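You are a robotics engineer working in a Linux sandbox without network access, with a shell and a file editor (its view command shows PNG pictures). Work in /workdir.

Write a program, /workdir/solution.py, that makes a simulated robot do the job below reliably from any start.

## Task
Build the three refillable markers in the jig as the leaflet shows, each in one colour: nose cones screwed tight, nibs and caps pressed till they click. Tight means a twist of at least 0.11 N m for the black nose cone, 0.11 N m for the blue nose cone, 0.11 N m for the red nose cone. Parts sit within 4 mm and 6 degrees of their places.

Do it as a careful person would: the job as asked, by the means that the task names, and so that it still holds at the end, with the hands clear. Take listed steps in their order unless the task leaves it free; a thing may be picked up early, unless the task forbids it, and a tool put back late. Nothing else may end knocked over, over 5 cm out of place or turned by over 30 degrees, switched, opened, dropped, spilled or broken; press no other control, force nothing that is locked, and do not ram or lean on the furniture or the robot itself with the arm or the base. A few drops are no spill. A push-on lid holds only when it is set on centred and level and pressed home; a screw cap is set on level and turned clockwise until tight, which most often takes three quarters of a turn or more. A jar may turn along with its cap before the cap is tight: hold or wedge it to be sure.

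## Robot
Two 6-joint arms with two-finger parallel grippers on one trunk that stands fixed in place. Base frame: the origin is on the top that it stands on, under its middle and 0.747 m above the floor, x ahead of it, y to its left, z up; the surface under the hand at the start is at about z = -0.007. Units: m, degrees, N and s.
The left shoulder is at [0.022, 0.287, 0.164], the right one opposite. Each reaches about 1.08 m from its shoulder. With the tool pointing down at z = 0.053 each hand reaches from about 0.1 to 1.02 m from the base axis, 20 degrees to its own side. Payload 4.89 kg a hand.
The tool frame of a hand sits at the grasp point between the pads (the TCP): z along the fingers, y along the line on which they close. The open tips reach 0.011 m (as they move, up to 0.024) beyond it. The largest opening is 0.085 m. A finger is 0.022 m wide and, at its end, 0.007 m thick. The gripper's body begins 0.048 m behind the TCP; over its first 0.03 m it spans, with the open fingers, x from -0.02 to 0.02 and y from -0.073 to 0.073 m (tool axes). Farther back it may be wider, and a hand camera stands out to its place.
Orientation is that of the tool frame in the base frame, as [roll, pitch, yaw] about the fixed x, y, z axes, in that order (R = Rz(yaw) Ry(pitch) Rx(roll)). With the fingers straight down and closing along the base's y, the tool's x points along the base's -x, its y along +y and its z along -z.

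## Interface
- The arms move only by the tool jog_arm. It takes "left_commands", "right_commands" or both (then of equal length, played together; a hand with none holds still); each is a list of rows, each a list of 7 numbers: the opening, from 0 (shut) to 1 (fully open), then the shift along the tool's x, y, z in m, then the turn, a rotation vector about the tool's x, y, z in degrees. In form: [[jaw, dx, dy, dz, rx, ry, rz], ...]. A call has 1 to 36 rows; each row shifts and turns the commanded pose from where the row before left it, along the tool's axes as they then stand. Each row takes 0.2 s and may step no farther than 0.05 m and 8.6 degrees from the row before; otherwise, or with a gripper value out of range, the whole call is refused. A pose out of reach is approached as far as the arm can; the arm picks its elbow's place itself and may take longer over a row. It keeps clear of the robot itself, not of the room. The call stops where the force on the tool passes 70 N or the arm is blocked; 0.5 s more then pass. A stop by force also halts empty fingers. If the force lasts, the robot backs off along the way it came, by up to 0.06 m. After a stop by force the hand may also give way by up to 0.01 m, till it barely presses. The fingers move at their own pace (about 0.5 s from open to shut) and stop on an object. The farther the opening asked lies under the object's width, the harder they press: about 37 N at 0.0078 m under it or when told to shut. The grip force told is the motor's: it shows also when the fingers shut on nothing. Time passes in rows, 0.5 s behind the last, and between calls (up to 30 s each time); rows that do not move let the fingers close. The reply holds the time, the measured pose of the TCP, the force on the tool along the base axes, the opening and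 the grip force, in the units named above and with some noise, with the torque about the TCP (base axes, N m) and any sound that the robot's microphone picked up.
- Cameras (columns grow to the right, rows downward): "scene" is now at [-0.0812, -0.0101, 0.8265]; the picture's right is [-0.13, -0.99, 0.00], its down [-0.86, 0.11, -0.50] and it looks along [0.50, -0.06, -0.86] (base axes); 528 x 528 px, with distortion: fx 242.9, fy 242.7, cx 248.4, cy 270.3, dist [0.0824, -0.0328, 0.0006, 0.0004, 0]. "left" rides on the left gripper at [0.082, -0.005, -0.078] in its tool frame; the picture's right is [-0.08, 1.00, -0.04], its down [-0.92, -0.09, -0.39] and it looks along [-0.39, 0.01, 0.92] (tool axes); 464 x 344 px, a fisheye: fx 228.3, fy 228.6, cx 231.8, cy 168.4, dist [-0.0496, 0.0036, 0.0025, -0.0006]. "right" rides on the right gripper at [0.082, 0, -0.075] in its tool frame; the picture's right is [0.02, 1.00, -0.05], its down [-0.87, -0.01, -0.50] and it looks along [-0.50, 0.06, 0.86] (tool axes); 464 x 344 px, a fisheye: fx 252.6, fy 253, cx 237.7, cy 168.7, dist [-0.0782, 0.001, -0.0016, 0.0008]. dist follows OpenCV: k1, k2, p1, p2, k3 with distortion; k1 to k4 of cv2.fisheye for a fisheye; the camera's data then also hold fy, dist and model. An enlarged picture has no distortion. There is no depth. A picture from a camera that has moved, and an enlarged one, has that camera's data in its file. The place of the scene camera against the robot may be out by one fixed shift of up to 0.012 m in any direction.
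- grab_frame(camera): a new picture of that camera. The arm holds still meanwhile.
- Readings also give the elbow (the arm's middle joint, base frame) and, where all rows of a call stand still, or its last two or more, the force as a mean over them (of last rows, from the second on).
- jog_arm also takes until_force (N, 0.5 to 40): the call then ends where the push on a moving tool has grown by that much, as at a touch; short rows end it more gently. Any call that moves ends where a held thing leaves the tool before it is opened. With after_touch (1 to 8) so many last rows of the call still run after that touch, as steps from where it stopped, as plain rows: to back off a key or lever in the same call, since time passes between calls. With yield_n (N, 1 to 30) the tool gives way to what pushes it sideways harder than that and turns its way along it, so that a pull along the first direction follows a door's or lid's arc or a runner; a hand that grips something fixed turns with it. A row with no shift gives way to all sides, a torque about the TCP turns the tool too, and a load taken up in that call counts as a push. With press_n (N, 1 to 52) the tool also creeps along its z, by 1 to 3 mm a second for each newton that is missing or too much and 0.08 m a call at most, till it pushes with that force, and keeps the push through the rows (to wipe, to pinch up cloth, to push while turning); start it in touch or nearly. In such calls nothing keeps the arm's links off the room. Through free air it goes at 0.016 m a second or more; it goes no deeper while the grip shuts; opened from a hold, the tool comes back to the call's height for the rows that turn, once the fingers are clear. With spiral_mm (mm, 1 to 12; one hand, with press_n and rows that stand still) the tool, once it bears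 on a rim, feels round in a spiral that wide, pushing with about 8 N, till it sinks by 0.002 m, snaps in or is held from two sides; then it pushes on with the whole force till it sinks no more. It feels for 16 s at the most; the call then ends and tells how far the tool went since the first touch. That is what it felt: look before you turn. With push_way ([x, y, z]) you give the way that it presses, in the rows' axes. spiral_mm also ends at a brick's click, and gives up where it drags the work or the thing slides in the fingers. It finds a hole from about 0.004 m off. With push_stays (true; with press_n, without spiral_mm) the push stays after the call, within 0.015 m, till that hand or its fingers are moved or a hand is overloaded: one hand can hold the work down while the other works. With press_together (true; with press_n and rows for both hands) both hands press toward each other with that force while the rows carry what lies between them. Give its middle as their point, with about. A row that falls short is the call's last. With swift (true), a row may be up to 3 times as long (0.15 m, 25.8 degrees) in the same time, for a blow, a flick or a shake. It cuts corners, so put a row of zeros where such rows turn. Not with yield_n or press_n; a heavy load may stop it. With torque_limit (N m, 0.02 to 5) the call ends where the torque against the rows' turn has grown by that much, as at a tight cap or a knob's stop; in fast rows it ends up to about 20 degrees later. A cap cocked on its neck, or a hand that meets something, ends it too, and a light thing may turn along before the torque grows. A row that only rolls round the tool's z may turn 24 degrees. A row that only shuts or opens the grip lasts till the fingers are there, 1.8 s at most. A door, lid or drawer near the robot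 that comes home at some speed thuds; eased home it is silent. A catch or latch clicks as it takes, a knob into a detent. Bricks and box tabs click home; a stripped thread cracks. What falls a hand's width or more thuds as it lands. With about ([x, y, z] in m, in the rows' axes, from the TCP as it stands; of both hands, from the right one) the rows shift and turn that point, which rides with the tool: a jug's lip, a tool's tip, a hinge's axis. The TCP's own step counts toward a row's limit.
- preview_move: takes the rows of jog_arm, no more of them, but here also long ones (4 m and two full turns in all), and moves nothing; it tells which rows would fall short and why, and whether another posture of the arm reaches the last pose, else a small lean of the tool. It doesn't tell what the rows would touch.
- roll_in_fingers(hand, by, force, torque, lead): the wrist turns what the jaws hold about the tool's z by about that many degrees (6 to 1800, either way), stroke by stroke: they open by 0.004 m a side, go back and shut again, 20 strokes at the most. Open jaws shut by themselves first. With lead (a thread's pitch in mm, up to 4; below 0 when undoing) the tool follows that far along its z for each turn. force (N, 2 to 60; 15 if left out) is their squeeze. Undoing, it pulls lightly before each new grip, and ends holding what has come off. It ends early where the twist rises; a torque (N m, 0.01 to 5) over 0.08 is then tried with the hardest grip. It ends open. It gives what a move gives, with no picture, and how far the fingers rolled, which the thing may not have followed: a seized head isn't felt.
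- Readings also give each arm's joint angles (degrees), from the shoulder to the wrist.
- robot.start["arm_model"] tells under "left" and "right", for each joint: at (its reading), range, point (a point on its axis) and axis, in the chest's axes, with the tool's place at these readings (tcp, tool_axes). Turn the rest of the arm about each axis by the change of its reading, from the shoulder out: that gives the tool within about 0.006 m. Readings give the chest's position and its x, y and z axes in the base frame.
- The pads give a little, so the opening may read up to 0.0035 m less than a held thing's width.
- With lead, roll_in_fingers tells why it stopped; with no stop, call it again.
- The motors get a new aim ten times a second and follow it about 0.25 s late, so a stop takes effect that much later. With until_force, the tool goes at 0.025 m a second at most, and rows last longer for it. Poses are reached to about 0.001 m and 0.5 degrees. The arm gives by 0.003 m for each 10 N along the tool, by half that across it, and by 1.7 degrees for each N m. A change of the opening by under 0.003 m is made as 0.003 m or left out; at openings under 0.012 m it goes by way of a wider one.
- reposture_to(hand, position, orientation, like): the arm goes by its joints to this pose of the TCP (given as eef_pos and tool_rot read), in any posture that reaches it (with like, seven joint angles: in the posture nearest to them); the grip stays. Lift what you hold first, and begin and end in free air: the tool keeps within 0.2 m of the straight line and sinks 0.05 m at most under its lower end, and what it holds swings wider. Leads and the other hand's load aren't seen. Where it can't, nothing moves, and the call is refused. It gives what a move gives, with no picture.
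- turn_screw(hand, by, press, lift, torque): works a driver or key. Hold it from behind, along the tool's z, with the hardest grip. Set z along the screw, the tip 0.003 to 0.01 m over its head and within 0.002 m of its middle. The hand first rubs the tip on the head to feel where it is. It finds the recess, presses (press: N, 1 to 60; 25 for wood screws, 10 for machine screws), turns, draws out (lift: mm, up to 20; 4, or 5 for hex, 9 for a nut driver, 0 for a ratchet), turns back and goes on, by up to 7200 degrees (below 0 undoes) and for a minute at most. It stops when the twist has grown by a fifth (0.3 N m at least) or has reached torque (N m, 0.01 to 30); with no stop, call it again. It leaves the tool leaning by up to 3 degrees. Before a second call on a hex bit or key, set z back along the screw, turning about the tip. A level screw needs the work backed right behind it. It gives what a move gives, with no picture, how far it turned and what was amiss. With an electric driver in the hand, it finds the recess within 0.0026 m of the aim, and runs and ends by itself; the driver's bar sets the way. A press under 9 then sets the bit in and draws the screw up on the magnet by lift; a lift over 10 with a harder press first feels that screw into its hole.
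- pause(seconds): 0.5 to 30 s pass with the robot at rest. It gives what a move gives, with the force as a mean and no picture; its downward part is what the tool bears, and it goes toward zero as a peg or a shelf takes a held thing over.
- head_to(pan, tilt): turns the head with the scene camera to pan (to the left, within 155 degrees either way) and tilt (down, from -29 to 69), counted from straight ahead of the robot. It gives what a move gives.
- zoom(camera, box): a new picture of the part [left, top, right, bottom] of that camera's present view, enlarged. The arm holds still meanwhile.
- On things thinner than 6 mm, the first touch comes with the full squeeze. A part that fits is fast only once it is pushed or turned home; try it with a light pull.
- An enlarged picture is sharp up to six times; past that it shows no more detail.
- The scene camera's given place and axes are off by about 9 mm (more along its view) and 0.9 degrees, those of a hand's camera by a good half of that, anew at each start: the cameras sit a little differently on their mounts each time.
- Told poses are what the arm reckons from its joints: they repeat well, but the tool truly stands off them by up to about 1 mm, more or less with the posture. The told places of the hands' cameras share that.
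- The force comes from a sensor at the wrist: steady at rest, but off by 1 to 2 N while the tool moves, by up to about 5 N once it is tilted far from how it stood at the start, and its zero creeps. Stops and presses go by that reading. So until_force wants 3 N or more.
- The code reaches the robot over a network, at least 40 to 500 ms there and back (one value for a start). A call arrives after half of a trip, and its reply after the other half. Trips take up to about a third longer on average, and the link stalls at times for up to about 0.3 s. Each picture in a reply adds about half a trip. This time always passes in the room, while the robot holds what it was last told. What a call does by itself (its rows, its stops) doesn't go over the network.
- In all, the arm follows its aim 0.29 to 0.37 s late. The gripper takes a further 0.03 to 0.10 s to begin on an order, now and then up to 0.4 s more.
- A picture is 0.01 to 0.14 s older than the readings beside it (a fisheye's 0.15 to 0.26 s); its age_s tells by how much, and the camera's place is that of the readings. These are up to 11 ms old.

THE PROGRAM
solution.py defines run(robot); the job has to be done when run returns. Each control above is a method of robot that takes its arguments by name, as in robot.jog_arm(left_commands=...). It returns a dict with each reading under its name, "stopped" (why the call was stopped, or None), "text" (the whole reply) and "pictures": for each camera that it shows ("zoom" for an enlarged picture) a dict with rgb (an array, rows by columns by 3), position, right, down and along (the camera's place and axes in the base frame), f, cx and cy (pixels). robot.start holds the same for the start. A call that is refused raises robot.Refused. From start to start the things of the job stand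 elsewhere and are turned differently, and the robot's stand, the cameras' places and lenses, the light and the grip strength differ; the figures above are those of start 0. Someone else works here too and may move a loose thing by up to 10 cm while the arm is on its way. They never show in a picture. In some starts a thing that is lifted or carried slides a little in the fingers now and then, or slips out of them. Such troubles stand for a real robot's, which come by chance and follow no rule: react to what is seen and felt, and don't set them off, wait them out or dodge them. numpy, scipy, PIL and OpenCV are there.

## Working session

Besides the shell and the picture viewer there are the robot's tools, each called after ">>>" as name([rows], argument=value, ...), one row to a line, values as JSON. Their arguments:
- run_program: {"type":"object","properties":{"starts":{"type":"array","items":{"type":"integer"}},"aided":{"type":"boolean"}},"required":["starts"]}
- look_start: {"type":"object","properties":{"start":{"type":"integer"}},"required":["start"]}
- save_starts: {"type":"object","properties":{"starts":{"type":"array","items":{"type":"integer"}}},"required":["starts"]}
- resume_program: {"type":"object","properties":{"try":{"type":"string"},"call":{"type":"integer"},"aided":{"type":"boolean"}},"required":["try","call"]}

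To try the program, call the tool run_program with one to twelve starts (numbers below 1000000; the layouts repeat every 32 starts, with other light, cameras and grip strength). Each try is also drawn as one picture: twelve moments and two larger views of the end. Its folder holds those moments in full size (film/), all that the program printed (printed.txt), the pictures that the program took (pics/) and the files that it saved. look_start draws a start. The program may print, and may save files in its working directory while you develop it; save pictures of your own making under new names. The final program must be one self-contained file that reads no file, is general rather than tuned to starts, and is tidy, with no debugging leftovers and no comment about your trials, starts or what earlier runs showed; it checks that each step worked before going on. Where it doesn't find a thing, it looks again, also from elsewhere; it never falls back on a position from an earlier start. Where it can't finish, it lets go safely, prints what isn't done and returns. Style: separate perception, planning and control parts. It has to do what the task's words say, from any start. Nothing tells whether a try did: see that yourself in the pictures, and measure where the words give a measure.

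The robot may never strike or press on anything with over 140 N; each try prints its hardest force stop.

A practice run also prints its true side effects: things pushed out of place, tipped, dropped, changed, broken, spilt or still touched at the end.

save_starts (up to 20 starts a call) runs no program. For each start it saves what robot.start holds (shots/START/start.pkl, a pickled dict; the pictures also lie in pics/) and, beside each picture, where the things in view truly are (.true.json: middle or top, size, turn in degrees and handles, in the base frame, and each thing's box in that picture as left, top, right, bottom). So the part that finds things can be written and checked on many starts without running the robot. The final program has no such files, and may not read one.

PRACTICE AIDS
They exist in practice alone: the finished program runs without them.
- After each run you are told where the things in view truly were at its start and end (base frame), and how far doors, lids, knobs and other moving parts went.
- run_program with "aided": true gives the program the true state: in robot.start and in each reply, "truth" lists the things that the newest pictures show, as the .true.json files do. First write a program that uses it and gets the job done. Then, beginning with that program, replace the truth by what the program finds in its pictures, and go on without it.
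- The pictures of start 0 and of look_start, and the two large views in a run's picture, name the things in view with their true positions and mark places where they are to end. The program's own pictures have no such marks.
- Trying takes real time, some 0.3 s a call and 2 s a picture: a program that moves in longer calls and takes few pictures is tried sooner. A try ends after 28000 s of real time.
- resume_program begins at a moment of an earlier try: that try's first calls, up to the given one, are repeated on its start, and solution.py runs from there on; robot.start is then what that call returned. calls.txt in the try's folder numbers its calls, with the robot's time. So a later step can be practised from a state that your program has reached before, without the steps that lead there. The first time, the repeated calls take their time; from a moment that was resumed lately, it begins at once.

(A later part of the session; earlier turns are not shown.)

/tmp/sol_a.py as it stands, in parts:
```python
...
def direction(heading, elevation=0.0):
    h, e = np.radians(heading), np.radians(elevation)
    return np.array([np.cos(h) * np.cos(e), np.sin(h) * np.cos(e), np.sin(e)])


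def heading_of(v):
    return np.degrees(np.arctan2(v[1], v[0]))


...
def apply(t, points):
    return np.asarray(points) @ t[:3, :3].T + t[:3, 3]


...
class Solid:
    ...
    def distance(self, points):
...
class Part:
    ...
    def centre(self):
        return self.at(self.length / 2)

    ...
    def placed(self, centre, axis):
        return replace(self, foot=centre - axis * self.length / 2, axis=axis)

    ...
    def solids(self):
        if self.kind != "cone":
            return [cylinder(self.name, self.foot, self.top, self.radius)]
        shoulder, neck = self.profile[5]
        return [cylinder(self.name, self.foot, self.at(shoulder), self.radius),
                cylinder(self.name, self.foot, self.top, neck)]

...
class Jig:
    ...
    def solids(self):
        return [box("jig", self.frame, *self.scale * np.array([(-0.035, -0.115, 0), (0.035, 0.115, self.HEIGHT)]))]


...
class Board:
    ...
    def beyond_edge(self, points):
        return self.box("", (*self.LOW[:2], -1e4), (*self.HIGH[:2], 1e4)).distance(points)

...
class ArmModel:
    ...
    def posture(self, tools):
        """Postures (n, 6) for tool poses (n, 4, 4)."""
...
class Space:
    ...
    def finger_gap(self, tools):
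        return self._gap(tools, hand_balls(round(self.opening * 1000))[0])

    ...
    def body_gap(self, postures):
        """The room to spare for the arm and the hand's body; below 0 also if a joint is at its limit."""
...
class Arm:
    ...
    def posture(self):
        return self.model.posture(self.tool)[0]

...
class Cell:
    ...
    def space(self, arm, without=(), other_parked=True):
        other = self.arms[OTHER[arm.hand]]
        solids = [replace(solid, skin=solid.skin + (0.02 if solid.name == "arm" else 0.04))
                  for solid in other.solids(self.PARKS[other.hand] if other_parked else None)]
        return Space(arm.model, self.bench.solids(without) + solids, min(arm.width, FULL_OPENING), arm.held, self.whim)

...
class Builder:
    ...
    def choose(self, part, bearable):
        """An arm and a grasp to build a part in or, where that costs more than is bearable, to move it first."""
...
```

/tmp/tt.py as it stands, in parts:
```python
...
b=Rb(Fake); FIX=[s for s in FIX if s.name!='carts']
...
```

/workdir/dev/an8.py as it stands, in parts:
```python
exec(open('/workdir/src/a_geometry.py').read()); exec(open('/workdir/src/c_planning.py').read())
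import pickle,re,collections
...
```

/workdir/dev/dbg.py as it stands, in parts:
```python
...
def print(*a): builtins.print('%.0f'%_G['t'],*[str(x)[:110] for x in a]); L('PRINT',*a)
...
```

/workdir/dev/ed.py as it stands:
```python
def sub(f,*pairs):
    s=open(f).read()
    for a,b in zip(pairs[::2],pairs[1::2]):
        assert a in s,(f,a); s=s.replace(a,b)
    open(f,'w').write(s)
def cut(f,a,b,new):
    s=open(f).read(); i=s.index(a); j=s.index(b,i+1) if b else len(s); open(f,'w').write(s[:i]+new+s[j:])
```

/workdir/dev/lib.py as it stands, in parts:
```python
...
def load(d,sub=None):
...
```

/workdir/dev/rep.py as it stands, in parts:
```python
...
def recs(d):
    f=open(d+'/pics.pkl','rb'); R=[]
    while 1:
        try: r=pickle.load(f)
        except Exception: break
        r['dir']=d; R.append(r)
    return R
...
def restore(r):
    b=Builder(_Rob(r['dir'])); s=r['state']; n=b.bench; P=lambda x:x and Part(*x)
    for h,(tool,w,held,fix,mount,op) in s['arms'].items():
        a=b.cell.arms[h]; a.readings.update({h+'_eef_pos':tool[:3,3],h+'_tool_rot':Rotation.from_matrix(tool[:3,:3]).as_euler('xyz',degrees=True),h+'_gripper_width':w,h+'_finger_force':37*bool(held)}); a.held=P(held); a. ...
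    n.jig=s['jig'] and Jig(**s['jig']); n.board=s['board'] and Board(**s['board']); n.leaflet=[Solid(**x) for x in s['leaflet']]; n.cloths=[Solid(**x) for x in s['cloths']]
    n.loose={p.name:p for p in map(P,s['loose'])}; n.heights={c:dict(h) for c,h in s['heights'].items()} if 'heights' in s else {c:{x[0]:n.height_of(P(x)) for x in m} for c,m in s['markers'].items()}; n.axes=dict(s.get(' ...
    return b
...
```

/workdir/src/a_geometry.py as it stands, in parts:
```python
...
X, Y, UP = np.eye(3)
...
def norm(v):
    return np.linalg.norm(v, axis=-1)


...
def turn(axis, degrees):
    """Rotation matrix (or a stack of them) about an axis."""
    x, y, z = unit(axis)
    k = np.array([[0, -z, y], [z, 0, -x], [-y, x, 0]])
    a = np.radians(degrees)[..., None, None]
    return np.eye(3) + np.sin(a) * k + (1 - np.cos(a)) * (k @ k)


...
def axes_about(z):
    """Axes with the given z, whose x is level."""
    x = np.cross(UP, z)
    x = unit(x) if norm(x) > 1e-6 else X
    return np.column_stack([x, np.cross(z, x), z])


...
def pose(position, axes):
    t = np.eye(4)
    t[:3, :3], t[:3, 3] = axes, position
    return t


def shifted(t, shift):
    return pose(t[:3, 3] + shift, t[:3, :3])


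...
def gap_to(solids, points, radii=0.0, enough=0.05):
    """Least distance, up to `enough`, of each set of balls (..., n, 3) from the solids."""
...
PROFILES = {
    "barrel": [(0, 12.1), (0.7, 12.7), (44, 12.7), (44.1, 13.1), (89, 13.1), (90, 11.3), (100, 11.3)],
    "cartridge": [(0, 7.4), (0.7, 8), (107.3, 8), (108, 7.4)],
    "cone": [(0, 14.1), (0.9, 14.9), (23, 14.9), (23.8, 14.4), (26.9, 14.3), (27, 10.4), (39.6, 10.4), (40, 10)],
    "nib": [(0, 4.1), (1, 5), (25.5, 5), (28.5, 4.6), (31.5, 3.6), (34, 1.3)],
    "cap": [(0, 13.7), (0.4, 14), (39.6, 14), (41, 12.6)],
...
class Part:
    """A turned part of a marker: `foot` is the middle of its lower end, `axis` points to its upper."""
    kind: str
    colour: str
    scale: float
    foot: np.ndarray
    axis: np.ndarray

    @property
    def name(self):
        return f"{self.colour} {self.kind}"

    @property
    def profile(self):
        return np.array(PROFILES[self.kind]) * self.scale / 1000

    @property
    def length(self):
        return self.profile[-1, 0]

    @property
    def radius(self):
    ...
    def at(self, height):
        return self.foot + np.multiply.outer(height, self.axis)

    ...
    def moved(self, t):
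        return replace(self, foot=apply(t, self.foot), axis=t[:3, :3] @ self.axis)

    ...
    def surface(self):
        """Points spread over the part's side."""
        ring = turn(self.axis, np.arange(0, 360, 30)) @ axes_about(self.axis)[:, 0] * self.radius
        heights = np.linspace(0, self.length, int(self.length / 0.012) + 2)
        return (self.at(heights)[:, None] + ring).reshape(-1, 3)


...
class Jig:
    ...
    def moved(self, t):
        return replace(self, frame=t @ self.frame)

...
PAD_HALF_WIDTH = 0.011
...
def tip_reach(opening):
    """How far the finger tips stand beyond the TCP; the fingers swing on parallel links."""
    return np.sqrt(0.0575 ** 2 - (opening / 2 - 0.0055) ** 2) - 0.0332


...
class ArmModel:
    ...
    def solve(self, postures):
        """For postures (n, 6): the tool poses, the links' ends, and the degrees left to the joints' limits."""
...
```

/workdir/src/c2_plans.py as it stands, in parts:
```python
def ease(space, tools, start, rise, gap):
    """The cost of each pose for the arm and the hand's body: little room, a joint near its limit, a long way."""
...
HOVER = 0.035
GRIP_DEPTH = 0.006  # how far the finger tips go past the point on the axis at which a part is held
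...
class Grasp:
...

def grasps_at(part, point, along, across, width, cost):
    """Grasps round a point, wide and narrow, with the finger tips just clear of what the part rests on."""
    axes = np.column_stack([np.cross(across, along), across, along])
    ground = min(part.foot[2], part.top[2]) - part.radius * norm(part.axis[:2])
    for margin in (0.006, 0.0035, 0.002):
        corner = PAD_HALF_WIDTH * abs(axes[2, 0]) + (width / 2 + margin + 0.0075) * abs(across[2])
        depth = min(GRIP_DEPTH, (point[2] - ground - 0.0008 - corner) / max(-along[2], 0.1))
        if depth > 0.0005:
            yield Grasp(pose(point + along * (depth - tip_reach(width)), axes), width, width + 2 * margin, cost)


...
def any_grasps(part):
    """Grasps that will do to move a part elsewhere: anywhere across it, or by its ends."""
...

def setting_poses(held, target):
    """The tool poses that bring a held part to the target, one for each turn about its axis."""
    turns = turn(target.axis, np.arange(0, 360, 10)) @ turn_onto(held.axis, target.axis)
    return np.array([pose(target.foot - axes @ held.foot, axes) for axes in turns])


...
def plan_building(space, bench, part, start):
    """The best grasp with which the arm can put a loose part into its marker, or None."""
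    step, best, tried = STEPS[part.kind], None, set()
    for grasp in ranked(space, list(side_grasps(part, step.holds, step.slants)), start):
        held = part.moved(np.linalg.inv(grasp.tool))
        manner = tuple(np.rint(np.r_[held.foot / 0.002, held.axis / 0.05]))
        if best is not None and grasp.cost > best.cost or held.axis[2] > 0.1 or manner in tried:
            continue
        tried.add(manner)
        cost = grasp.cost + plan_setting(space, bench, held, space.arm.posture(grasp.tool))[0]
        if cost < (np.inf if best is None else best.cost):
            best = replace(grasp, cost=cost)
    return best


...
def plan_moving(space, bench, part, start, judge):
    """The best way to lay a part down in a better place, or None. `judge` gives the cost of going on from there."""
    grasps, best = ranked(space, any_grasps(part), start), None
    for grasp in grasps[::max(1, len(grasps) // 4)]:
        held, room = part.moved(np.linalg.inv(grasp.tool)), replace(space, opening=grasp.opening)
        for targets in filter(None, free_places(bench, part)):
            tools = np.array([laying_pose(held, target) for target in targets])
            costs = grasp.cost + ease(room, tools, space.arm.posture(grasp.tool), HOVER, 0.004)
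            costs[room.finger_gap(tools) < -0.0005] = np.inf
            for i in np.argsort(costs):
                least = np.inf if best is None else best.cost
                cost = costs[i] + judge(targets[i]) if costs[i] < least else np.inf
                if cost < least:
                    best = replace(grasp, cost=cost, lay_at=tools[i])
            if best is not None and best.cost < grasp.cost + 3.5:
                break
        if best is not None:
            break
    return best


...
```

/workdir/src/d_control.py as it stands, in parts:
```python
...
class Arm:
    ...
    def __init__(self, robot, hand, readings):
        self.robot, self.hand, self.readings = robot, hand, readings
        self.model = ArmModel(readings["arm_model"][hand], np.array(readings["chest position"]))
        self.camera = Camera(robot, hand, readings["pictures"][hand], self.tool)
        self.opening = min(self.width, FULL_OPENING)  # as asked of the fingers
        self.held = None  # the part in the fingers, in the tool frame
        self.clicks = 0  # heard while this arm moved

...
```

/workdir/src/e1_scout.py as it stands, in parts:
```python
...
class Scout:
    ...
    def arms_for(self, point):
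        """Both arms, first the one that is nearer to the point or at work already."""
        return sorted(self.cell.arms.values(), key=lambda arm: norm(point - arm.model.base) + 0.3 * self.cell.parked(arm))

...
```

View /workdir/v/a.png

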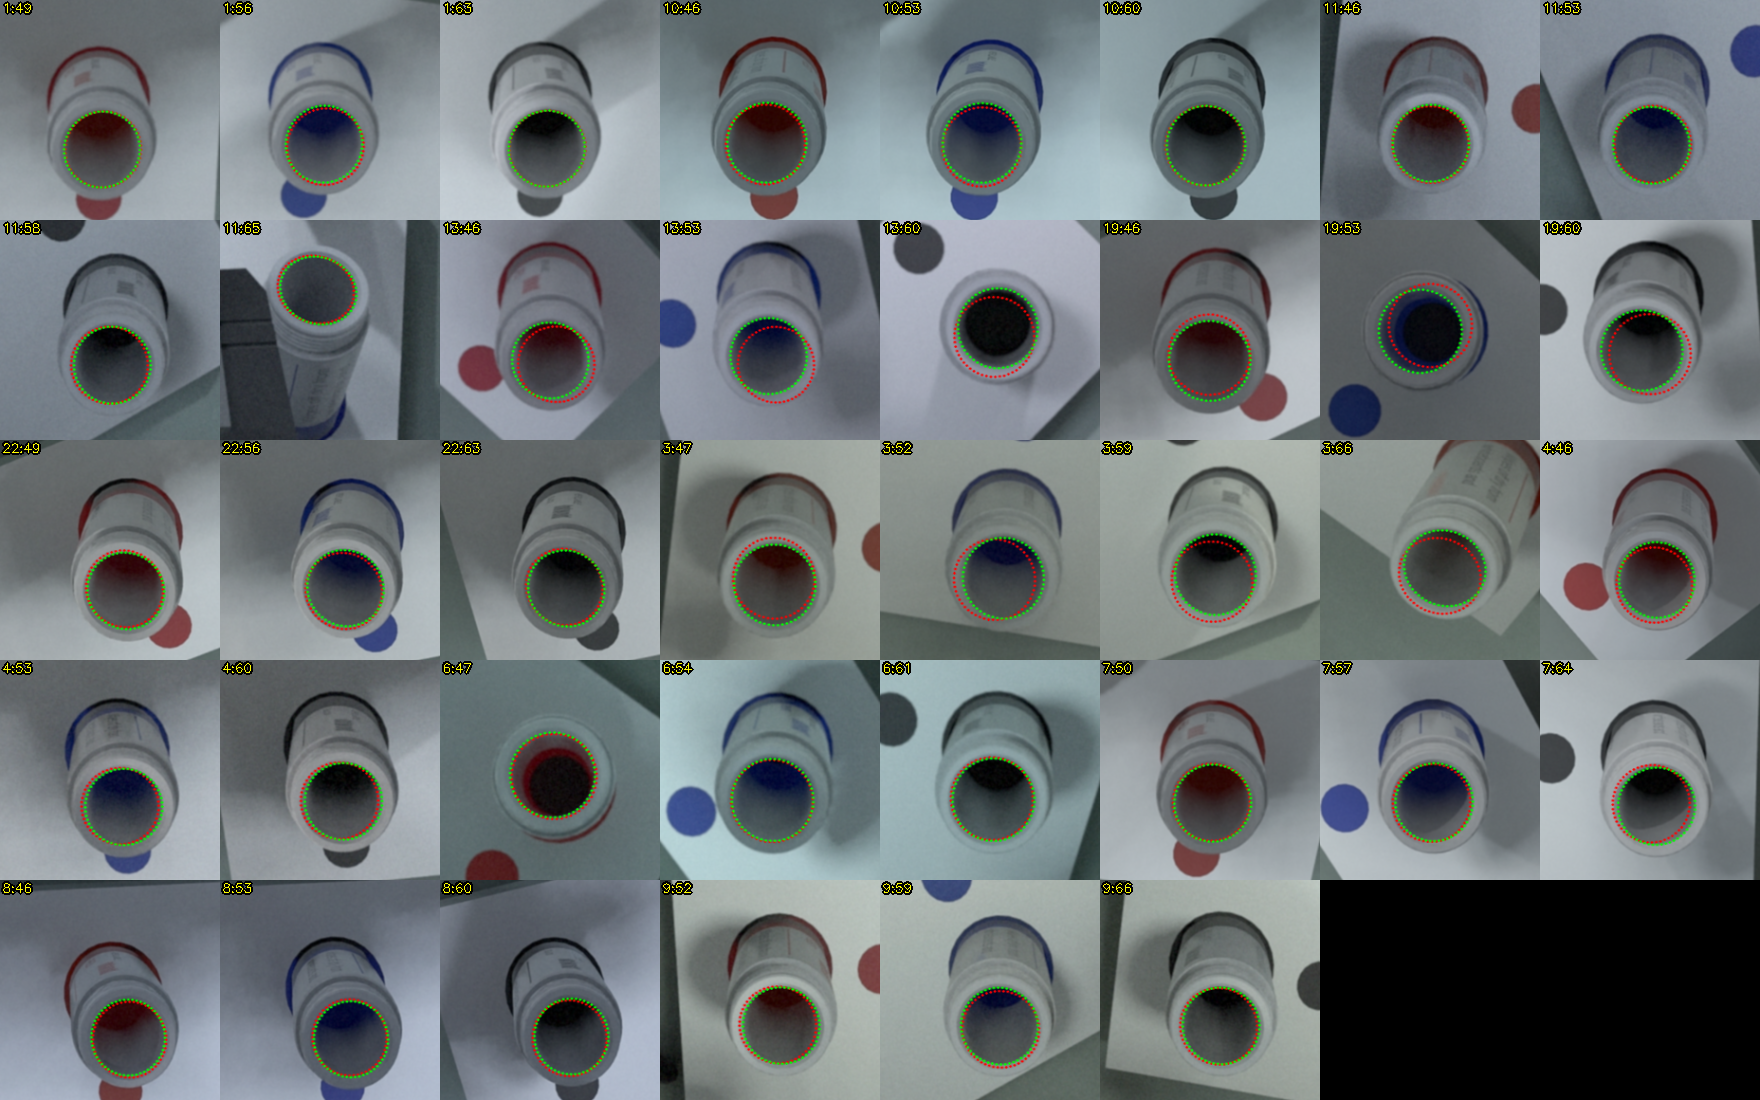

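```bash
cd /workdir && export OMP_NUM_THREADS=1 && ls shots | tr '\n' ' '; cat dev/mock.py; cat > /tmp/t17.py <<'E'
exec(open('/workdir/dev/rep.py').read())
for s in (1,10,19):
    R=recs('/workdir/runs/031_start%d'%s); r=[r for r in R if r['tag']=='add' and r['state']['job']==('nib','black')][-1]; b=restore(r); part=b.bench.loose['black nib']
    B=b.bench.board; print(s,apply(np.linalg.inv(B.frame),np.array([part.foot,part.top]))/B.scale*1000,part.centre,part.axis,heading_of(B.frame[:3,0]))
    for h,a in b.cell.arms.items():
        sp=b.cell.space(a,[part.name]); G=any_grasps(part)
        ok=[g for g in G if replace(sp,opening=g.opening).finger_gap(g.tool)[0]>-0.0005]
        bg=[replace(sp,opening=g.opening).body_gap(a.model.posture(g.tool))[0] for g in ok]
        if ok:
            g=ok[int(np.argmax(bg))]; print(h,max(bg),a.model.posture(g.tool),[(x.name,x.centre.round(2),round(v,3)) for x in sp.solids for v in [replace(sp,opening=g.opening,solids=[x]).body_gap(a.model.posture(g.tool))[0]] if -0.9<v<0.002])
print(vars(a.model)); print(b.cell.arms['right'].readings['arm_model']['right']['range'])
E
timeout 500 python3 /tmp/t17.py
```

```text
0 1 10 11 12 13 14 15 16 17 18 19 2 20 21 22 23 24 25 26 27 28 29 3 30 31 4 5 6 7 8 9 # kinematic stand-in for the robot: only for finding coding errors
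import sys,os,pickle,json,glob
S=int(sys.argv[1]); TR=float(sys.argv[2]) if len(sys.argv)>2 else 0
os.makedirs(f'/tmp/w{S}',exist_ok=True); os.chdir(f'/tmp/w{S}'); open('log.txt','w')
exec(compile(open('/workdir/solution.py').read(),'/workdir/solution.py','exec'))
rng=np.random.default_rng(S+int(sys.argv[3]) if len(sys.argv)>3 else S)
class Mock:
    class Refused(Exception): pass
    def __init__(s):
        s.start=pickle.load(open(f'/workdir/shots/{S}/start.pkl','rb')); W=pickle.load(open('/workdir/dev/worlds.pkl','rb'))[S]
        s.jig=Jig(**W['jig']); s.B=Board(s.jig.frame,s.jig.scale); s.P={p.name:p for p in (Part(*x) for x in W['parts'])}; s.LF=W['LF']
        s.T={h:pose(s.start[h+'_eef_pos'],Rotation.from_euler('xyz',s.start[h+'_tool_rot'],degrees=True).as_matrix()) for h in HANDS}
        s.M={h:np.linalg.inv(s.T[h])@frame_of(s.start['pictures'][h]) for h in HANDS}; s.w={h:0.085 for h in HANDS}; s.held={h:None for h in HANDS}; s.t=0; s.neck=None; s.home=set()
    def rd(s,stopped=None,heard=None):
        r=dict(stopped=stopped,time_s=round(s.t,1),text=stopped or '',pictures={})
        if heard: r['heard']=heard
        for h in HANDS: r.update({h+'_eef_pos':s.T[h][:3,3].round(4).tolist(),h+'_tool_rot':Rotation.from_matrix(s.T[h][:3,:3]).as_euler('xyz',degrees=True).round(1).tolist(),h+'_ft_force':[0,0,0],h+'_ft_torque':[0,0,0],h+'_gripper_width':round(s.w[h],4),h+'_finger_force':37 if s.held[h] else 0,h+'_joint angles':[0]*7})
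        return r
    def head_to(s,**k): return s.rd()
    def pause(s,**k): return s.rd()
    def grab_frame(s,camera): return dict(pictures=s.start['pictures'])
    def z(s,p,h): return s.jig.floor(p.colour)[2]+h*p.scale/1000
    def on(s,p): return norm((p.foot-s.jig.floor(p.colour))[:2])<0.003 and p.lean<8
    def ground(s,p,c):
        for _ in range(200):
            x=c+rng.normal(0,0.06,3); q=p.placed(np.r_[x[:2],s.B.levels_near(x)[0]+p.radius],direction(rng.uniform(0,360)))
            if abs(s.B.beyond_edge(x))>p.length/2+.01 and gap_to(s.B.racks()+s.jig.solids()+leaflet_solids(s.LF)+POST+solids_of(o for o in s.P.values() if o.name!=p.name),q.surface())>0.003: return q
        return q
    def jog_arm(s,**k):
        h='left' if 'left_commands' in k else 'right'; rows=k[h+'_commands']; assert 1<=len(rows)<=36; s.t+=0.9; json.dumps(k); F=k.get('until_force',0)+(k.get('press_n',0)>50)*52; assert k.get('until_force',0)<=40
        for r in rows:
            assert 0<=r[0]<=1 and norm(np.array(r[1:4]))<=0.05 and norm(np.array(r[4:]))<=(24 if not any(r[1:6]) else 8.6),r
            s.t+=0.2; T=s.T[h]=s.T[h]@pose(r[1:4],turn_by(np.radians(r[4:]))); w=r[0]*0.085; tip=apply(T,(0,0,0.018)); H=s.held[h]
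            if s.neck:
                if w>s.w[h]: s.neck=None
                else:
                    p=s.P[s.neck]; d=min(r[6]/360*0.002,p.foot[2]-s.z(p,90.2)); s.P[p.name]=p.moved(pose(-UP*d,np.eye(3))); s.T[h]=shifted(T,-UP*d)
                    if r[6]>0 and d<1e-6: return s.rd('the torque grew')
                    continue
            if H and w>s.w[h]:
                p=s.P[H.name]; s.held[h]=H=None
                if s.on(p): s.P[p.name]=replace(p,axis=UP,foot=np.r_[s.jig.floor(p.colour)[:2],s.z(p,0) if p.kind=='barrel' else p.foot[2]])
            if not H:
                was,s.w[h]=s.w[h],w
                for p in s.P.values():
                    if gap_to(p.solids(),tip[None])<0.002:
                        W=p.length if abs(p.axis@T[:3,1])>0.7 else 2*p.radius
                        if p.kind=='cone' and s.on(p) and tip[2]>p.at(0.027)[2]:
                            if w<0.02<was: s.neck=p.name; s.w[h]=0.02
                        elif w<W<=was+1e-4: s.held[h]=p.moved(np.linalg.inv(T)); s.w[h]=W
                    if w<0.002 and s.on(p) and norm((tip-p.top)[:2])<0.008 and (F or k.get('press_n')):
                        d=p.top[2]-(T[2,3]-tip_reach(0))
                        if d>0:
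                            m=min(d,p.foot[2]-s.z(p,STEPS[p.kind].seat)) if F>(30 if p.kind=='cap' else 10) else 0; s.P[p.name]=p.moved(pose(-UP*m,np.eye(3)))
                            if m<d: s.T[h]=shifted(T,UP*(d-m)); return s.rd('force changed','snap' if p.kind!='cartridge' and s.P[p.name].foot[2]<s.z(p,STEPS[p.kind].seat)+1e-5 else None)
                    if w>0.01 and not s.on(p) and p.kind not in('barrel','cartridge') and 0.04<norm(tip-p.centre)<0.2 and rng.random()<TR/10: builtins.print('MOVED',p.name); s.P[p.name]=s.ground(p,p.centre)
            else:
                p=s.P[H.name]=H.moved(T)
                if F and s.on(p):
                    d=s.z(p,dict(barrel=0,cartridge=93 if F<10 else 5.2,cone=97,nib=118,cap=119)[p.kind])-p.foot[2]
                    if d>0: s.T[h]=shifted(T,UP*d); s.P[p.name]=H.moved(s.T[h]); return s.rd('force changed')
                if len(k)==1 and norm(np.array(r[1:4]))>0.005:
                    if rng.random()<TR: builtins.print('DROP',p.name); s.held[h]=None; s.w[h]=w; s.P[p.name]=s.ground(p,p.centre); return s.rd('the held thing left the tool')
                    if rng.random()<TR*2: builtins.print('SLIDE',p.name); s.held[h]=H.moved(nudge(rng.normal(0,1,6)*[.002,0,.002,0,.05,0],np.array([0,0,.018])))
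        return s.rd()
    def zoom(s,camera,box):
        c=s.start['pictures'][camera]; Fm=frame_of(c) if camera=='scene' else s.T[camera]@s.M[camera]; b=np.array(box,float); u=((b[:2]+b[2:])/2-[c['cx'],c['cy']])/c['f']; s.t+=0.5
        a=norm(u) if c['model']=='fisheye' else np.arctan(norm(u)); Fm=Fm@pose((0,0,0),turn_onto(UP,np.r_[unit(u)*np.sin(a),np.cos(a)])); N=464; f=N/2/np.tan((b[2]-b[0])/2/c['f'])
        im=np.zeros((2*N,2*N,3),np.uint8); im[:]=(105,125,118); p=Picture(im,Fm,2*f,np.array([N-.5]*2),None,None,[])
        fill=lambda px,col:cv2.fillConvexPoly(im,cv2.convexHull((np.clip(px,-2e4,2e4)*16).astype(np.int32)),col,8,4)
        C=dict(black=(30,30,32),blue=(30,45,140),red=(150,40,35)); front=lambda x:(x-p.place)@Fm[:3,2]>0.05
        for e in [((0,y,.007),(0,y,.271)) for y in np.arange(-2,3)*.101]+[((0,-.2,z),(0,.2,z)) for z in(.007,.139,.271)]:
            if camera=='scene': cv2.polylines(im,[p.project(apply(s.LF@LEAFLET_FACE,e)).astype(np.int32)],False,(80,95,90),3)
        for q in sorted([*s.P.values(),*s.jig.dots],key=lambda q:(q.kind!='dot',s.on(q) and list(STEPS).index(q.kind),-norm(q.centre-p.place))):
            if not(front(q.foot) and front(q.top)): continue
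            if q.kind=='cartridge' and s.on(q) and q.foot[2]<s.z(q,100): fill(p.project(np.maximum(q.surface(),[-9,-9,s.z(q,100)])),C[q.colour]); continue
            for i,(_,px) in enumerate(hulls(q,p)): fill(px,(200,200,205) if q.kind=='barrel' and i else C[q.colour])
            if q.kind=='cap' and q.axis@(p.place-q.foot)<0: fill(p.project(q.foot+0.78*(q.surface()[:12]-q.foot)),tuple(int(x*.3) for x in C[q.colour]))
        rgb=np.clip(cv2.resize(im,(N,N),interpolation=cv2.INTER_AREA)+rng.normal(0,1.5,(N,N,3)),0,255).astype(np.uint8)
        return dict(truth=[dict(name=q.colour+' '+_KN[q.kind],centre=q.centre,tilt=round(q.lean)) for q in s.P.values()],pictures=dict(zoom=dict(rgb=rgb,position=Fm[:3,3],right=Fm[:3,0],down=Fm[:3,1],along=Fm[:3,2],f=f,cx=N/2-.5,cy=N/2-.5)))
m=Mock(); run(m); builtins.print('on markers',sum(m.on(p) for p in m.P.values()),'t',round(m.t))
1 [[-115.344  -394.0271   -3.9802]
 [-147.9875 -384.519    -3.9864]] [ 0.2782 -0.3396 -0.0042] [-0.9771  0.2126 -0.0002] 3.9619508007952553
10 [[-163.2988 -377.0342    4.5042]
 [-129.322  -375.8009    4.7453]] [ 0.1783 -0.449   0.0086] [ 0.9982 -0.0597  0.0071] -5.499657503414682
left -0.026893032574111027 [[   0.1887   -0.4496    0.0304    4.6876  -10.6156 -113.9944]] [('post', array([-0.07,  0.  ,  0.45]), np.float64(-0.009)), ('arm', array([ 0.06, -0.42,  0.09]), np.float64(-0.001)), ('arm', array([ 0.11, -0.36,  0.16]), np.float64(-0.013)), ('arm', array([ 0.07, -0.26,  0.36]), np.float64(-0.027))]
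right -1.0 [[  0.1762  -0.4489   0.0287   0.0754  90.     -79.3096]] []
19 [[143.9471 -26.1596  -4.3015]
 [143.6105   7.8388  -4.2786]] [ 0.4383  0.0129 -0.0041] [-0.2038  0.979   0.0007] 11.1904080139374
left -0.013662932318389137 [[   0.4495    0.0152    0.0168    9.1933   -7.746  -140.0277]] [('leaflet', array([0.5 , 0.24, 0.12]), np.float64(-0.014))]
right -0.013662932318389137 [[  0.4495   0.0152   0.0168  11.1885   4.3661 159.1343]] [('leaflet', array([0.5 , 0.24, 0.12]), np.float64(-0.014))]
{'base': array([ 0.06  , -0.4201,  0.1641]), 'upper': np.float64(0.4250256879222764), 'fore': np.float64(0.39195940548049857), 'shoulder_offset': np.float64(0.13795235999999997), 'fore_offset': np.float64(0.006979920000000003), 'offset': np.float64(0.13396715999999997), 'link': np.float64(0.09998871), 'hand': np.float64(0.24207552), 'range': array([[-164.,  164.],
       [ -89.,  106.],
       [   8.,  158.],
       [ -60.,  267.],
       [-169.,  169.]])}
[[-170.0, 170.0], [-95.0, 112.0], [0.0, 0.0], [2.0, 164.0], [-66.0, 273.0], [-170.0, 170.0], [-175.0, 175.0]]
```

```bash
cd /workdir && export OMP_NUM_THREADS=1 && cp -r src /tmp/src_031 && cat > /tmp/e.py <<'E'
exec(open('/workdir/dev/ed.py').read())
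cut('src/c2_plans.py','def grasps_at(','def setting_poses(','''def grasps_at(part, point, along, across, width, cost, aside=0.0):
    """Grasps, wide and narrow, with the finger tips just clear of what the part rests on.

    The point comes to lie between the pads, `aside` from their middle line.
    """
    axes = np.column_stack([np.cross(across, along), across, along])
    for margin in (0.006, 0.0035, 0.002):
        corner = PAD_HALF_WIDTH * abs(axes[2, 0]) + aside * axes[2, 0] + (width / 2 + margin + 0.0075) * abs(across[2])
        depth = min(GRIP_DEPTH, (point[2] - part.lowest - 0.0008 - corner) / max(-along[2], 0.1))
        if depth > 0.0005:
            place = point + axes @ [-aside, 0, depth - tip_reach(width)]
            yield Grasp(pose(place, axes), width, width + 2 * margin, cost + (aside / 0.0075) ** 4)


def side_grasps(part, holds, slants, asides=(0,)):
    """Grasps across a part. With a small slant the hand comes from its top end."""
    if abs(part.axis[2]) > 0.8:
        sides = [(0, side) for side in turn(part.axis, np.arange(0, 360, 20)) @ axes_about(part.axis)[:, 0]]
        slants = (0, 25) if part.axis[2] > 0 else (130, 120)
    else:
        sides = [(abs(lean) / 8, turn(part.axis, lean) @ axes_about(part.axis)[:, 1]) for lean in (0, 12, -12)]
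    for (i, hold), (j, slant), (cost, side) in itertools.product(enumerate(holds), enumerate(slants), sides):
        point, across = part.at(hold * part.scale / 1000), np.cross(part.axis, side)
        along = -turn(across, slant) @ part.axis
        for way, aside in itertools.product((1, -1), asides):
            camera_below = way < 0 < slant
            yield from grasps_at(part, point, along, way * across, 2 * part.radius,
                                 cost + 2 * i / len(holds) + 0.3 * j + 0.6 * camera_below, aside)


def end_grasps(part):
    """Grasps of a short, lying part by its ends; a slim one may also lie askew between the pads."""
    beside, above, _ = axes_about(part.axis).T
    section = np.vstack([part.at(part.profile[:, 0]) + way * part.profile[:, 1:] * beside for way in (1, -1)])
    for skew in (0, 12, -12, 24, -24, 36, -36) if part.kind == "nib" else (0,):
        across = turn(above, skew) @ part.axis
        ends = section[np.argsort(section @ across)[[0, -1]]] if skew else np.array([part.foot, part.top])
        width, spread = np.ptp(ends @ across), np.ptp(ends @ np.cross(above, across))
        asides = {way * max(0, aside - spread / 2) for aside in (0, 0.004, 0.0075, 0.009) for way in (1, -1)}
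        for lean, aside, way in itertools.product((0, 6, -6, 14, -14, 25, -25, 40, -40), asides, (1, -1)):
            if spread * abs(np.sin(np.radians(lean))) < 0.004:
                yield from grasps_at(part, ends.mean(0), -turn(across, lean) @ above, way * across, width,
                                     1 + abs(lean) / 30 + (skew / 24) ** 2, aside)


def any_grasps(part):
    """Grasps that will do to move a part elsewhere: anywhere across it, or by its ends."""
    length = PROFILES[part.kind][-1][0]
    holds = sorted(np.linspace(-1, {"cone": 27, "nib": 29, "barrel": 89}.get(part.kind, length), 8),
                   key=lambda hold: abs(hold - 0.45 * length))
    grasps = [*side_grasps(part, holds, (90, 78, 102, 65, 115))]
    if abs(part.axis[2]) < 0.35:
        steep = side_grasps(part, holds[:5], (65, 115, 55, 125, 45, 135), (0.0075, -0.0075))
        grasps += [*steep, *(end_grasps(part) if length < 50 else ())]
    return grasps


def ranked(space, part, grasps, start):
    """The grasps that there is room for, best first."""
    ground = [s for s in space.solids if s.name in ("table", "board") and s.centre[2] + s.half[2] < part.lowest + 0.003]
    things = [replace(s, skin=s.skin + np.clip(gap_to([s], part.surface()), -0.002, 0))  # nothing reaches into the part
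              for s in space.solids if s not in ground]
    found = []
    for opening in {round(grasp.opening, 3) for grasp in grasps}:
        some = [grasp for grasp in grasps if round(grasp.opening, 3) == opening]
        tools, room = np.array([grasp.tool for grasp in some]), replace(space, opening=opening)
        gaps = np.min([replace(room, solids=things).finger_gap([shifted(tool, UP * rise) for tool in tools])
                       for rise in (0, HOVER / 2)], 0)
        fine = np.flatnonzero((gaps > 0.0007) & (replace(room, solids=ground).finger_gap(tools) > -0.0005))
        for i, cost in zip(fine, ease(room, tools[fine], start, HOVER, 0.001) if len(fine) else ()):
            play = min(gaps[i], (some[i].opening - some[i].width) / 2, 0.005)
            found += [replace(some[i], cost=some[i].cost + cost + 4 * (1 - play / 0.005) ** 2)] * bool(cost < np.inf)
    return sorted(found, key=lambda grasp: grasp.cost)


''')
sub('src/c2_plans.py','ranked(space, list(','ranked(space, part, list(','ranked(space, any_grasps','ranked(space, part, any_grasps')
sub('src/a_geometry.py','''    @property
    def lean(self):''','''    @property
    def lowest(self):
        return (self.at(self.profile[:, 0])[:, 2] - self.profile[:, 1] * norm(self.axis[:2])).min()

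    @property
    def lean(self):''')
E
python3 /tmp/e.py; cat > /tmp/t14.py <<'E'
exec(open('/workdir/dev/rep.py').read())
for s in (1,10,19):
    R=recs('/workdir/runs/031_start%d'%s); rr=[r for r in R if r['tag']=='add' and r['state']['job']==('nib','black')]; r=rr[-1]; b=restore(r); part=b.bench.loose['black nib']
    for h,a in b.cell.arms.items():
        t=time.time(); sp=b.cell.space(a,[part.name]); G=any_grasps(part); t1=time.time(); K=ranked(sp,part,G,a.posture)
        print(s,h,len(G),'ranked',len(K),round(t1-t,2),round(time.time()-t1,2))
        for g in K[:3]: q=part.moved(np.linalg.inv(g.tool)); print('   ',round(g.cost,1),g.width,g.opening,q.foot,q.top,a.model.posture(g.tool)[0,3:],a.model.solve(a.model.posture(g.tool))[2])
    t=time.time(); a,g=b.choose(part,3.5); print(a and a.hand,g and g.cost,time.time()-t,[x['call'] for x in rr])
E
timeout 500 python3 /tmp/t14.py
```

```text
1 left 1738 ranked 0 0.12 0.29
1 right 1738 ranked 10 0.12 0.29
    5.9 0.0326796140068662 0.044679614006866195 [0.0039 0.0155 0.0222] [ 0.01   -0.0161  0.0194] [   5.8224  -24.3573 -103.9119] [2.3269]
    6.1 0.0326796140068662 0.044679614006866195 [-0.0039 -0.0155  0.0222] [-0.01    0.0161  0.0194] [  5.8224 -24.3573  76.0881] [2.3269]
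    6.3 0.0326796140068662 0.0366796140068662 [0.0024 0.0155 0.0229] [ 0.0085 -0.0161  0.0201] [   5.9859  -24.3199 -104.3087] [2.5072]
right 7.799991572884672 2.5693347454071045 [534, 538, 557, 562, 566, 586, 591]
10 left 1618 ranked 0 0.11 0.27
10 right 1618 ranked 30 0.11 0.28
    3.2 0.009874210913408569 0.02187421091340857 [-0.0056  0.      0.0307] [0.0219 0.     0.0114] [  29.3619  -19.1725 -149.7259] [3.1811]
    3.6 0.009874210913408569 0.016874210913408568 [-0.0056  0.      0.0307] [0.0219 0.     0.0114] [  29.3619  -19.1725 -149.7259] [3.1811]
    3.7 0.009874210913408569 0.02187421091340857 [0.0038 0.     0.0331] [-0.02   -0.      0.0093] [ 40.2767 -21.0324  22.9548] [8.5432]
right 5.480002575337673 1.3216993808746338 [527, 531, 551, 556, 560, 580, 585]
19 left 1618 ranked 9 0.11 0.26
    5.9 0.03332953100845494 0.037329531008454944 [-0.0075  0.0167  0.0199] [-0.0075 -0.0167  0.0199] [  -9.1896   10.6076 -131.4697] [37.5303]
    5.9 0.03332953100845494 0.04532953100845494 [-0.009   0.0167  0.0196] [-0.009  -0.0167  0.0196] [ -15.4641   19.8895 -129.2086] [32.1105]
    6.0 0.03332953100845494 0.04032953100845494 [-0.0075  0.0167  0.0199] [-0.0075 -0.0167  0.0199] [  -9.1896   10.6076 -131.4696] [37.5304]
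19 right 1618 ranked 4 0.11 0.25
    6.0 0.03332953100845494 0.037329531008454944 [-0.0075  0.0167  0.0199] [-0.0075 -0.0167  0.0199] [-12.6338  -6.0819 154.5412] [14.4588]
    6.2 0.03332953100845494 0.04032953100845494 [-0.0075  0.0167  0.0199] [-0.0075 -0.0167  0.0199] [-12.6338  -6.0819 154.5412] [14.4588]
    6.4 0.03332953100845494 0.04532953100845494 [-0.0075  0.0167  0.0199] [-0.0075 -0.0167  0.0199] [-12.6338  -6.0819 154.5411] [14.4589]
left 6.713811859247467 3.2208006381988525 [497, 551, 574, 578, 582, 602, 606]
```

```bash
cd /workdir && export OMP_NUM_THREADS=1 && cat > /tmp/t18.py <<'E'
exec(open('/workdir/dev/rep.py').read())
R=recs('/workdir/runs/031_start1'); r=[r for r in R if r['tag']=='add' and r['state']['job']==('nib','black')][-1]; b=restore(r); part=b.bench.loose['black nib']
print([(s.name,round(float(gap_to([s],part.surface())),3)) for s in b.bench.solids() if gap_to([s],part.surface())<0.04])
b.bench.loose={}; b.bench.cloths=[]; B=b.bench.board; a=b.cell.arms['right']
for kind in ('nib','cap','cone'):
 part=replace(part,kind=kind)
 for name,p0,out in (('edge',B.point(0,-380,-9),-B.frame[:3,1]),('jig',B.point(-35,-40,0),-B.frame[:3,0]),('jigback',B.point(35,-40,0),B.frame[:3,0]),('rack',B.point(-8,-250,0),B.frame[:3,0])):
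  row=[]
  for ang in range(-90,91,10):
    q=part.placed(p0+UP*part.radius,turn(UP,ang+90)@out); q=replace(q,foot=q.foot+out*(0.0002-min(((q.at(q.profile[:,0])-p0)@out-q.profile[:,1]*abs(np.cos(np.radians(ang)))))))
    K=ranked(b.cell.space(a),q,any_grasps(q),a.posture); row.append('%d:%s'%(ang,'%.0f'%K[0].cost if K else '--'))
  print(kind,name,*row)
E
timeout 500 python3 /tmp/t18.py
```

```text
[('black nib', -0.0), ('table', 0.0), ('board', -0.0)]
nib edge -90:0 -80:1 -70:1 -60:2 -50:2 -40:4 -30:3 -20:3 -10:2 0:4 10:4 20:4 30:4 40:3 50:2 60:1 70:1 80:1 90:0
nib jig -90:1 -80:2 -70:2 -60:3 -50:6 -40:5 -30:3 -20:4 -10:3 0:5 10:5 20:5 30:6 40:6 50:4 60:3 70:2 80:2 90:2
nib jigback -90:1 -80:2 -70:5 -60:7 -50:7 -40:5 -30:4 -20:4 -10:3 0:5 10:5 20:-- 30:7 40:7 50:4 60:3 70:3 80:2 90:1
nib rack -90:1 -80:1 -70:2 -60:2 -50:2 -40:4 -30:2 -20:3 -10:2 0:4 10:4 20:4 30:4 40:3 50:2 60:1 70:1 80:0 90:0
cap edge -90:0 -80:1 -70:1 -60:1 -50:1 -40:2 -30:3 -20:2 -10:1 0:1 10:2 20:2 30:2 40:1 50:1 60:1 70:0 80:0 90:0
cap jig -90:1 -80:1 -70:1 -60:2 -50:2 -40:3 -30:4 -20:3 -10:2 0:2 10:2 20:3 30:4 40:3 50:2 60:2 70:2 80:2 90:1
cap jigback -90:1 -80:2 -70:2 -60:3 -50:3 -40:4 -30:4 -20:4 -10:3 0:2 10:3 20:4 30:5 40:3 50:2 60:2 70:2 80:2 90:1
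cap rack -90:1 -80:1 -70:1 -60:1 -50:1 -40:2 -30:3 -20:2 -10:1 0:1 10:1 20:2 30:3 40:1 50:1 60:0 70:0 80:0 90:0
cone edge -90:0 -80:0 -70:1 -60:1 -50:2 -40:2 -30:3 -20:2 -10:1 0:1 10:2 20:1 30:1 40:1 50:1 60:1 70:0 80:0 90:0
cone jig -90:1 -80:1 -70:1 -60:2 -50:3 -40:4 -30:4 -20:3 -10:2 0:2 10:2 20:4 30:5 40:4 50:3 60:2 70:2 80:2 90:1
cone jigback -90:1 -80:2 -70:2 -60:2 -50:3 -40:4 -30:4 -20:3 -10:2 0:2 10:3 20:5 30:5 40:4 50:2 60:2 70:2 80:2 90:1
cone rack -90:1 -80:1 -70:1 -60:1 -50:2 -40:3 -30:3 -20:2 -10:1 0:1 10:2 20:3 30:4 40:2 50:1 60:1 70:0 80:0 90:0
```

```bash
cd /workdir && export OMP_NUM_THREADS=1 && cat > /tmp/t19.py <<'E'
exec(open('/workdir/dev/rep.py').read())
s=int(sys.argv[1]); rng=np.random.default_rng(s)
R=recs('/workdir/runs/031_start%d'%s); r=[r for r in R if r['tag']=='add' and r['state']['job'][0]=='nib'][0]; b=restore(r); part=[p for p in b.bench.loose.values() if p.kind=='nib'][0]; B=b.bench.board
del b.bench.loose[part.name]
im=np.full((700,1250,3),255,np.uint8); px=lambda p:(int(550-p[1]*1000),int(700-p[0]*1000))
g=np.moveaxis(np.mgrid[0.7:0:-0.002,0.55:-0.7:-0.002,0:1],0,-1)[:,:,0]
for x in b.bench.solids(['table']):
    m=cv2.resize((x.distance(g+UP*(B.frame[2,3]+(0.005 if x.name not in('board',) else -0.002)))<0).astype(np.uint8),(1250,700)); im[m>0]=(im[m>0]*0.8).astype(np.uint8)
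t0=time.time(); n=0;bad=0
while time.time()-t0<280:
    c=np.array([rng.uniform(0.08,0.62),rng.uniform(-0.62,0.4),0]); q=part.placed(np.r_[c[:2],(B.table if B.beyond_edge(c)>0 else B.frame[2,3])+part.radius],direction(rng.uniform(0,360)))
    if gap_to(b.bench.solids(),q.surface())<-0.0005: continue
    G=any_grasps(q); ok=any(ranked(b.cell.space(a),q,GG,a.posture) for GG in (G[::15],G) for a in b.scout.arms_for(c)); n+=1; bad+=not ok
    cv2.line(im,px(q.foot),px(q.top),(0,160,0) if ok else (0,0,255),2)
for f in glob.glob('/workdir/shots/*/pics/*.true.json'):
    T=json.load(open(f)); T=T if isinstance(T,list) else next(v for v in T.values() if isinstance(v,list))
    for t in T:
        if 'centre' in t and any(k in t['name'] for k in('nib','cap','cone')): cv2.circle(im,px(t['centre']),3,(255,0,0) if 'nib' in t['name'] else (0,0,0),-1)
print(n,bad); cv2.imwrite('/workdir/v/m%d.png'%s,im)
E
timeout 500 python3 /tmp/t19.py 1 & timeout 500 python3 /tmp/t19.py 10; wait; python3 -c "
import cv2,numpy as np
cv2.imwrite('v/a.png',np.vstack([cv2.imread('v/m%d.png'%s) for s in (1,10)]))"
```

```text
1113 19
1080 20
```

View /workdir/v/a.png

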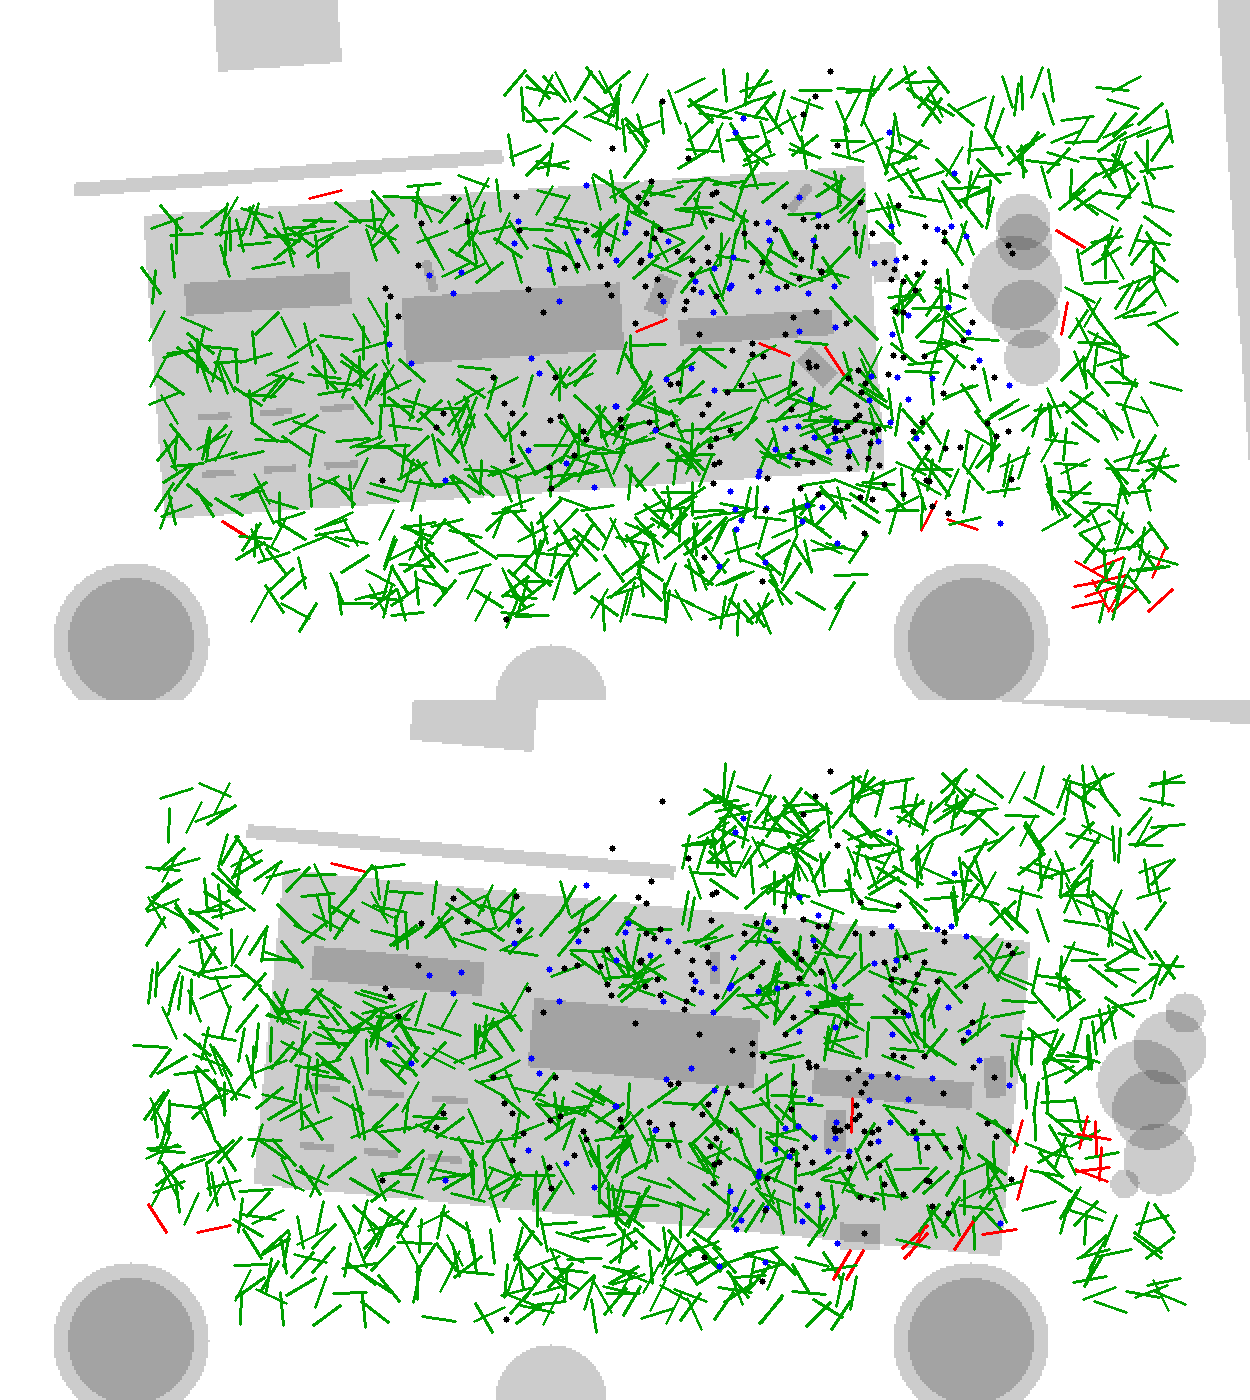

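```bash
cd /workdir && export OMP_NUM_THREADS=1 && cat > /tmp/t20.py <<'E'
exec(open('/workdir/dev/rep.py').read())
s=1
R=recs('/workdir/runs/031_start%d'%s); r=[r for r in R if r['tag']=='add' and r['state']['job'][0]=='nib'][0]; b=restore(r); part=[p for p in b.bench.loose.values() if p.kind=='nib'][0]; B=b.bench.board
b.bench.loose={}; b.bench.cloths=[]; a=b.cell.arms['right']
for lim in (158,161):
 a.model.range[2,1]=lim
 for kind in sys.argv[1:]:
  part=replace(part,kind=kind)
  for d in (0.11,0.125,0.14,0.16):
    row=[]
    for hd in range(0,180,15):
        c=a.model.base+direction(-10)*d; q=part.placed(np.r_[c[:2],0.003+part.radius],direction(hd)); sp=b.cell.space(a); sp.solids=[x for x in sp.solids if x.name!='board']
        K=ranked(sp,q,any_grasps(q),a.posture); row.append('%d:%s'%(hd,'%.0f'%K[0].cost if K else '--'))
    print(lim,kind,d,*row)
E
timeout 500 python3 /tmp/t20.py nib > /tmp/o1 & timeout 500 python3 /tmp/t20.py cap; wait; cat /tmp/o1
```

```text
158 cap 0.11 0:4 15:4 30:5 45:-- 60:-- 75:-- 90:-- 105:-- 120:-- 135:7 150:5 165:4
158 cap 0.125 0:3 15:3 30:3 45:4 60:4 75:4 90:4 105:4 120:4 135:5 150:4 165:3
158 cap 0.14 0:3 15:2 30:3 45:3 60:3 75:3 90:3 105:3 120:3 135:3 150:3 165:3
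158 cap 0.16 0:2 15:2 30:2 45:3 60:3 75:3 90:3 105:3 120:3 135:3 150:3 165:2
161 cap 0.11 0:4 15:4 30:4 45:5 60:-- 75:-- 90:-- 105:-- 120:-- 135:7 150:5 165:4
161 cap 0.125 0:3 15:3 30:3 45:3 60:4 75:4 90:4 105:4 120:4 135:5 150:4 165:3
161 cap 0.14 0:2 15:2 30:2 45:3 60:3 75:3 90:3 105:3 120:3 135:3 150:3 165:2
161 cap 0.16 0:2 15:2 30:2 45:3 60:3 75:3 90:3 105:3 120:3 135:2 150:2 165:2
158 nib 0.11 0:4 15:5 30:5 45:7 60:-- 75:-- 90:-- 105:-- 120:-- 135:-- 150:5 165:4
158 nib 0.125 0:3 15:3 30:3 45:4 60:5 75:5 90:5 105:5 120:5 135:4 150:3 165:3
158 nib 0.14 0:3 15:3 30:3 45:3 60:4 75:4 90:4 105:4 120:4 135:3 150:3 165:3
158 nib 0.16 0:2 15:2 30:3 45:3 60:3 75:3 90:3 105:3 120:3 135:3 150:3 165:3
161 nib 0.11 0:4 15:4 30:5 45:6 60:-- 75:-- 90:-- 105:-- 120:-- 135:-- 150:5 165:4
161 nib 0.125 0:3 15:3 30:3 45:4 60:4 75:5 90:5 105:5 120:5 135:4 150:3 165:3
161 nib 0.14 0:2 15:3 30:3 45:3 60:3 75:4 90:4 105:4 120:4 135:3 150:3 165:3
161 nib 0.16 0:2 15:2 30:2 45:3 60:3 75:3 90:3 105:3 120:3 135:3 150:2 165:2
```

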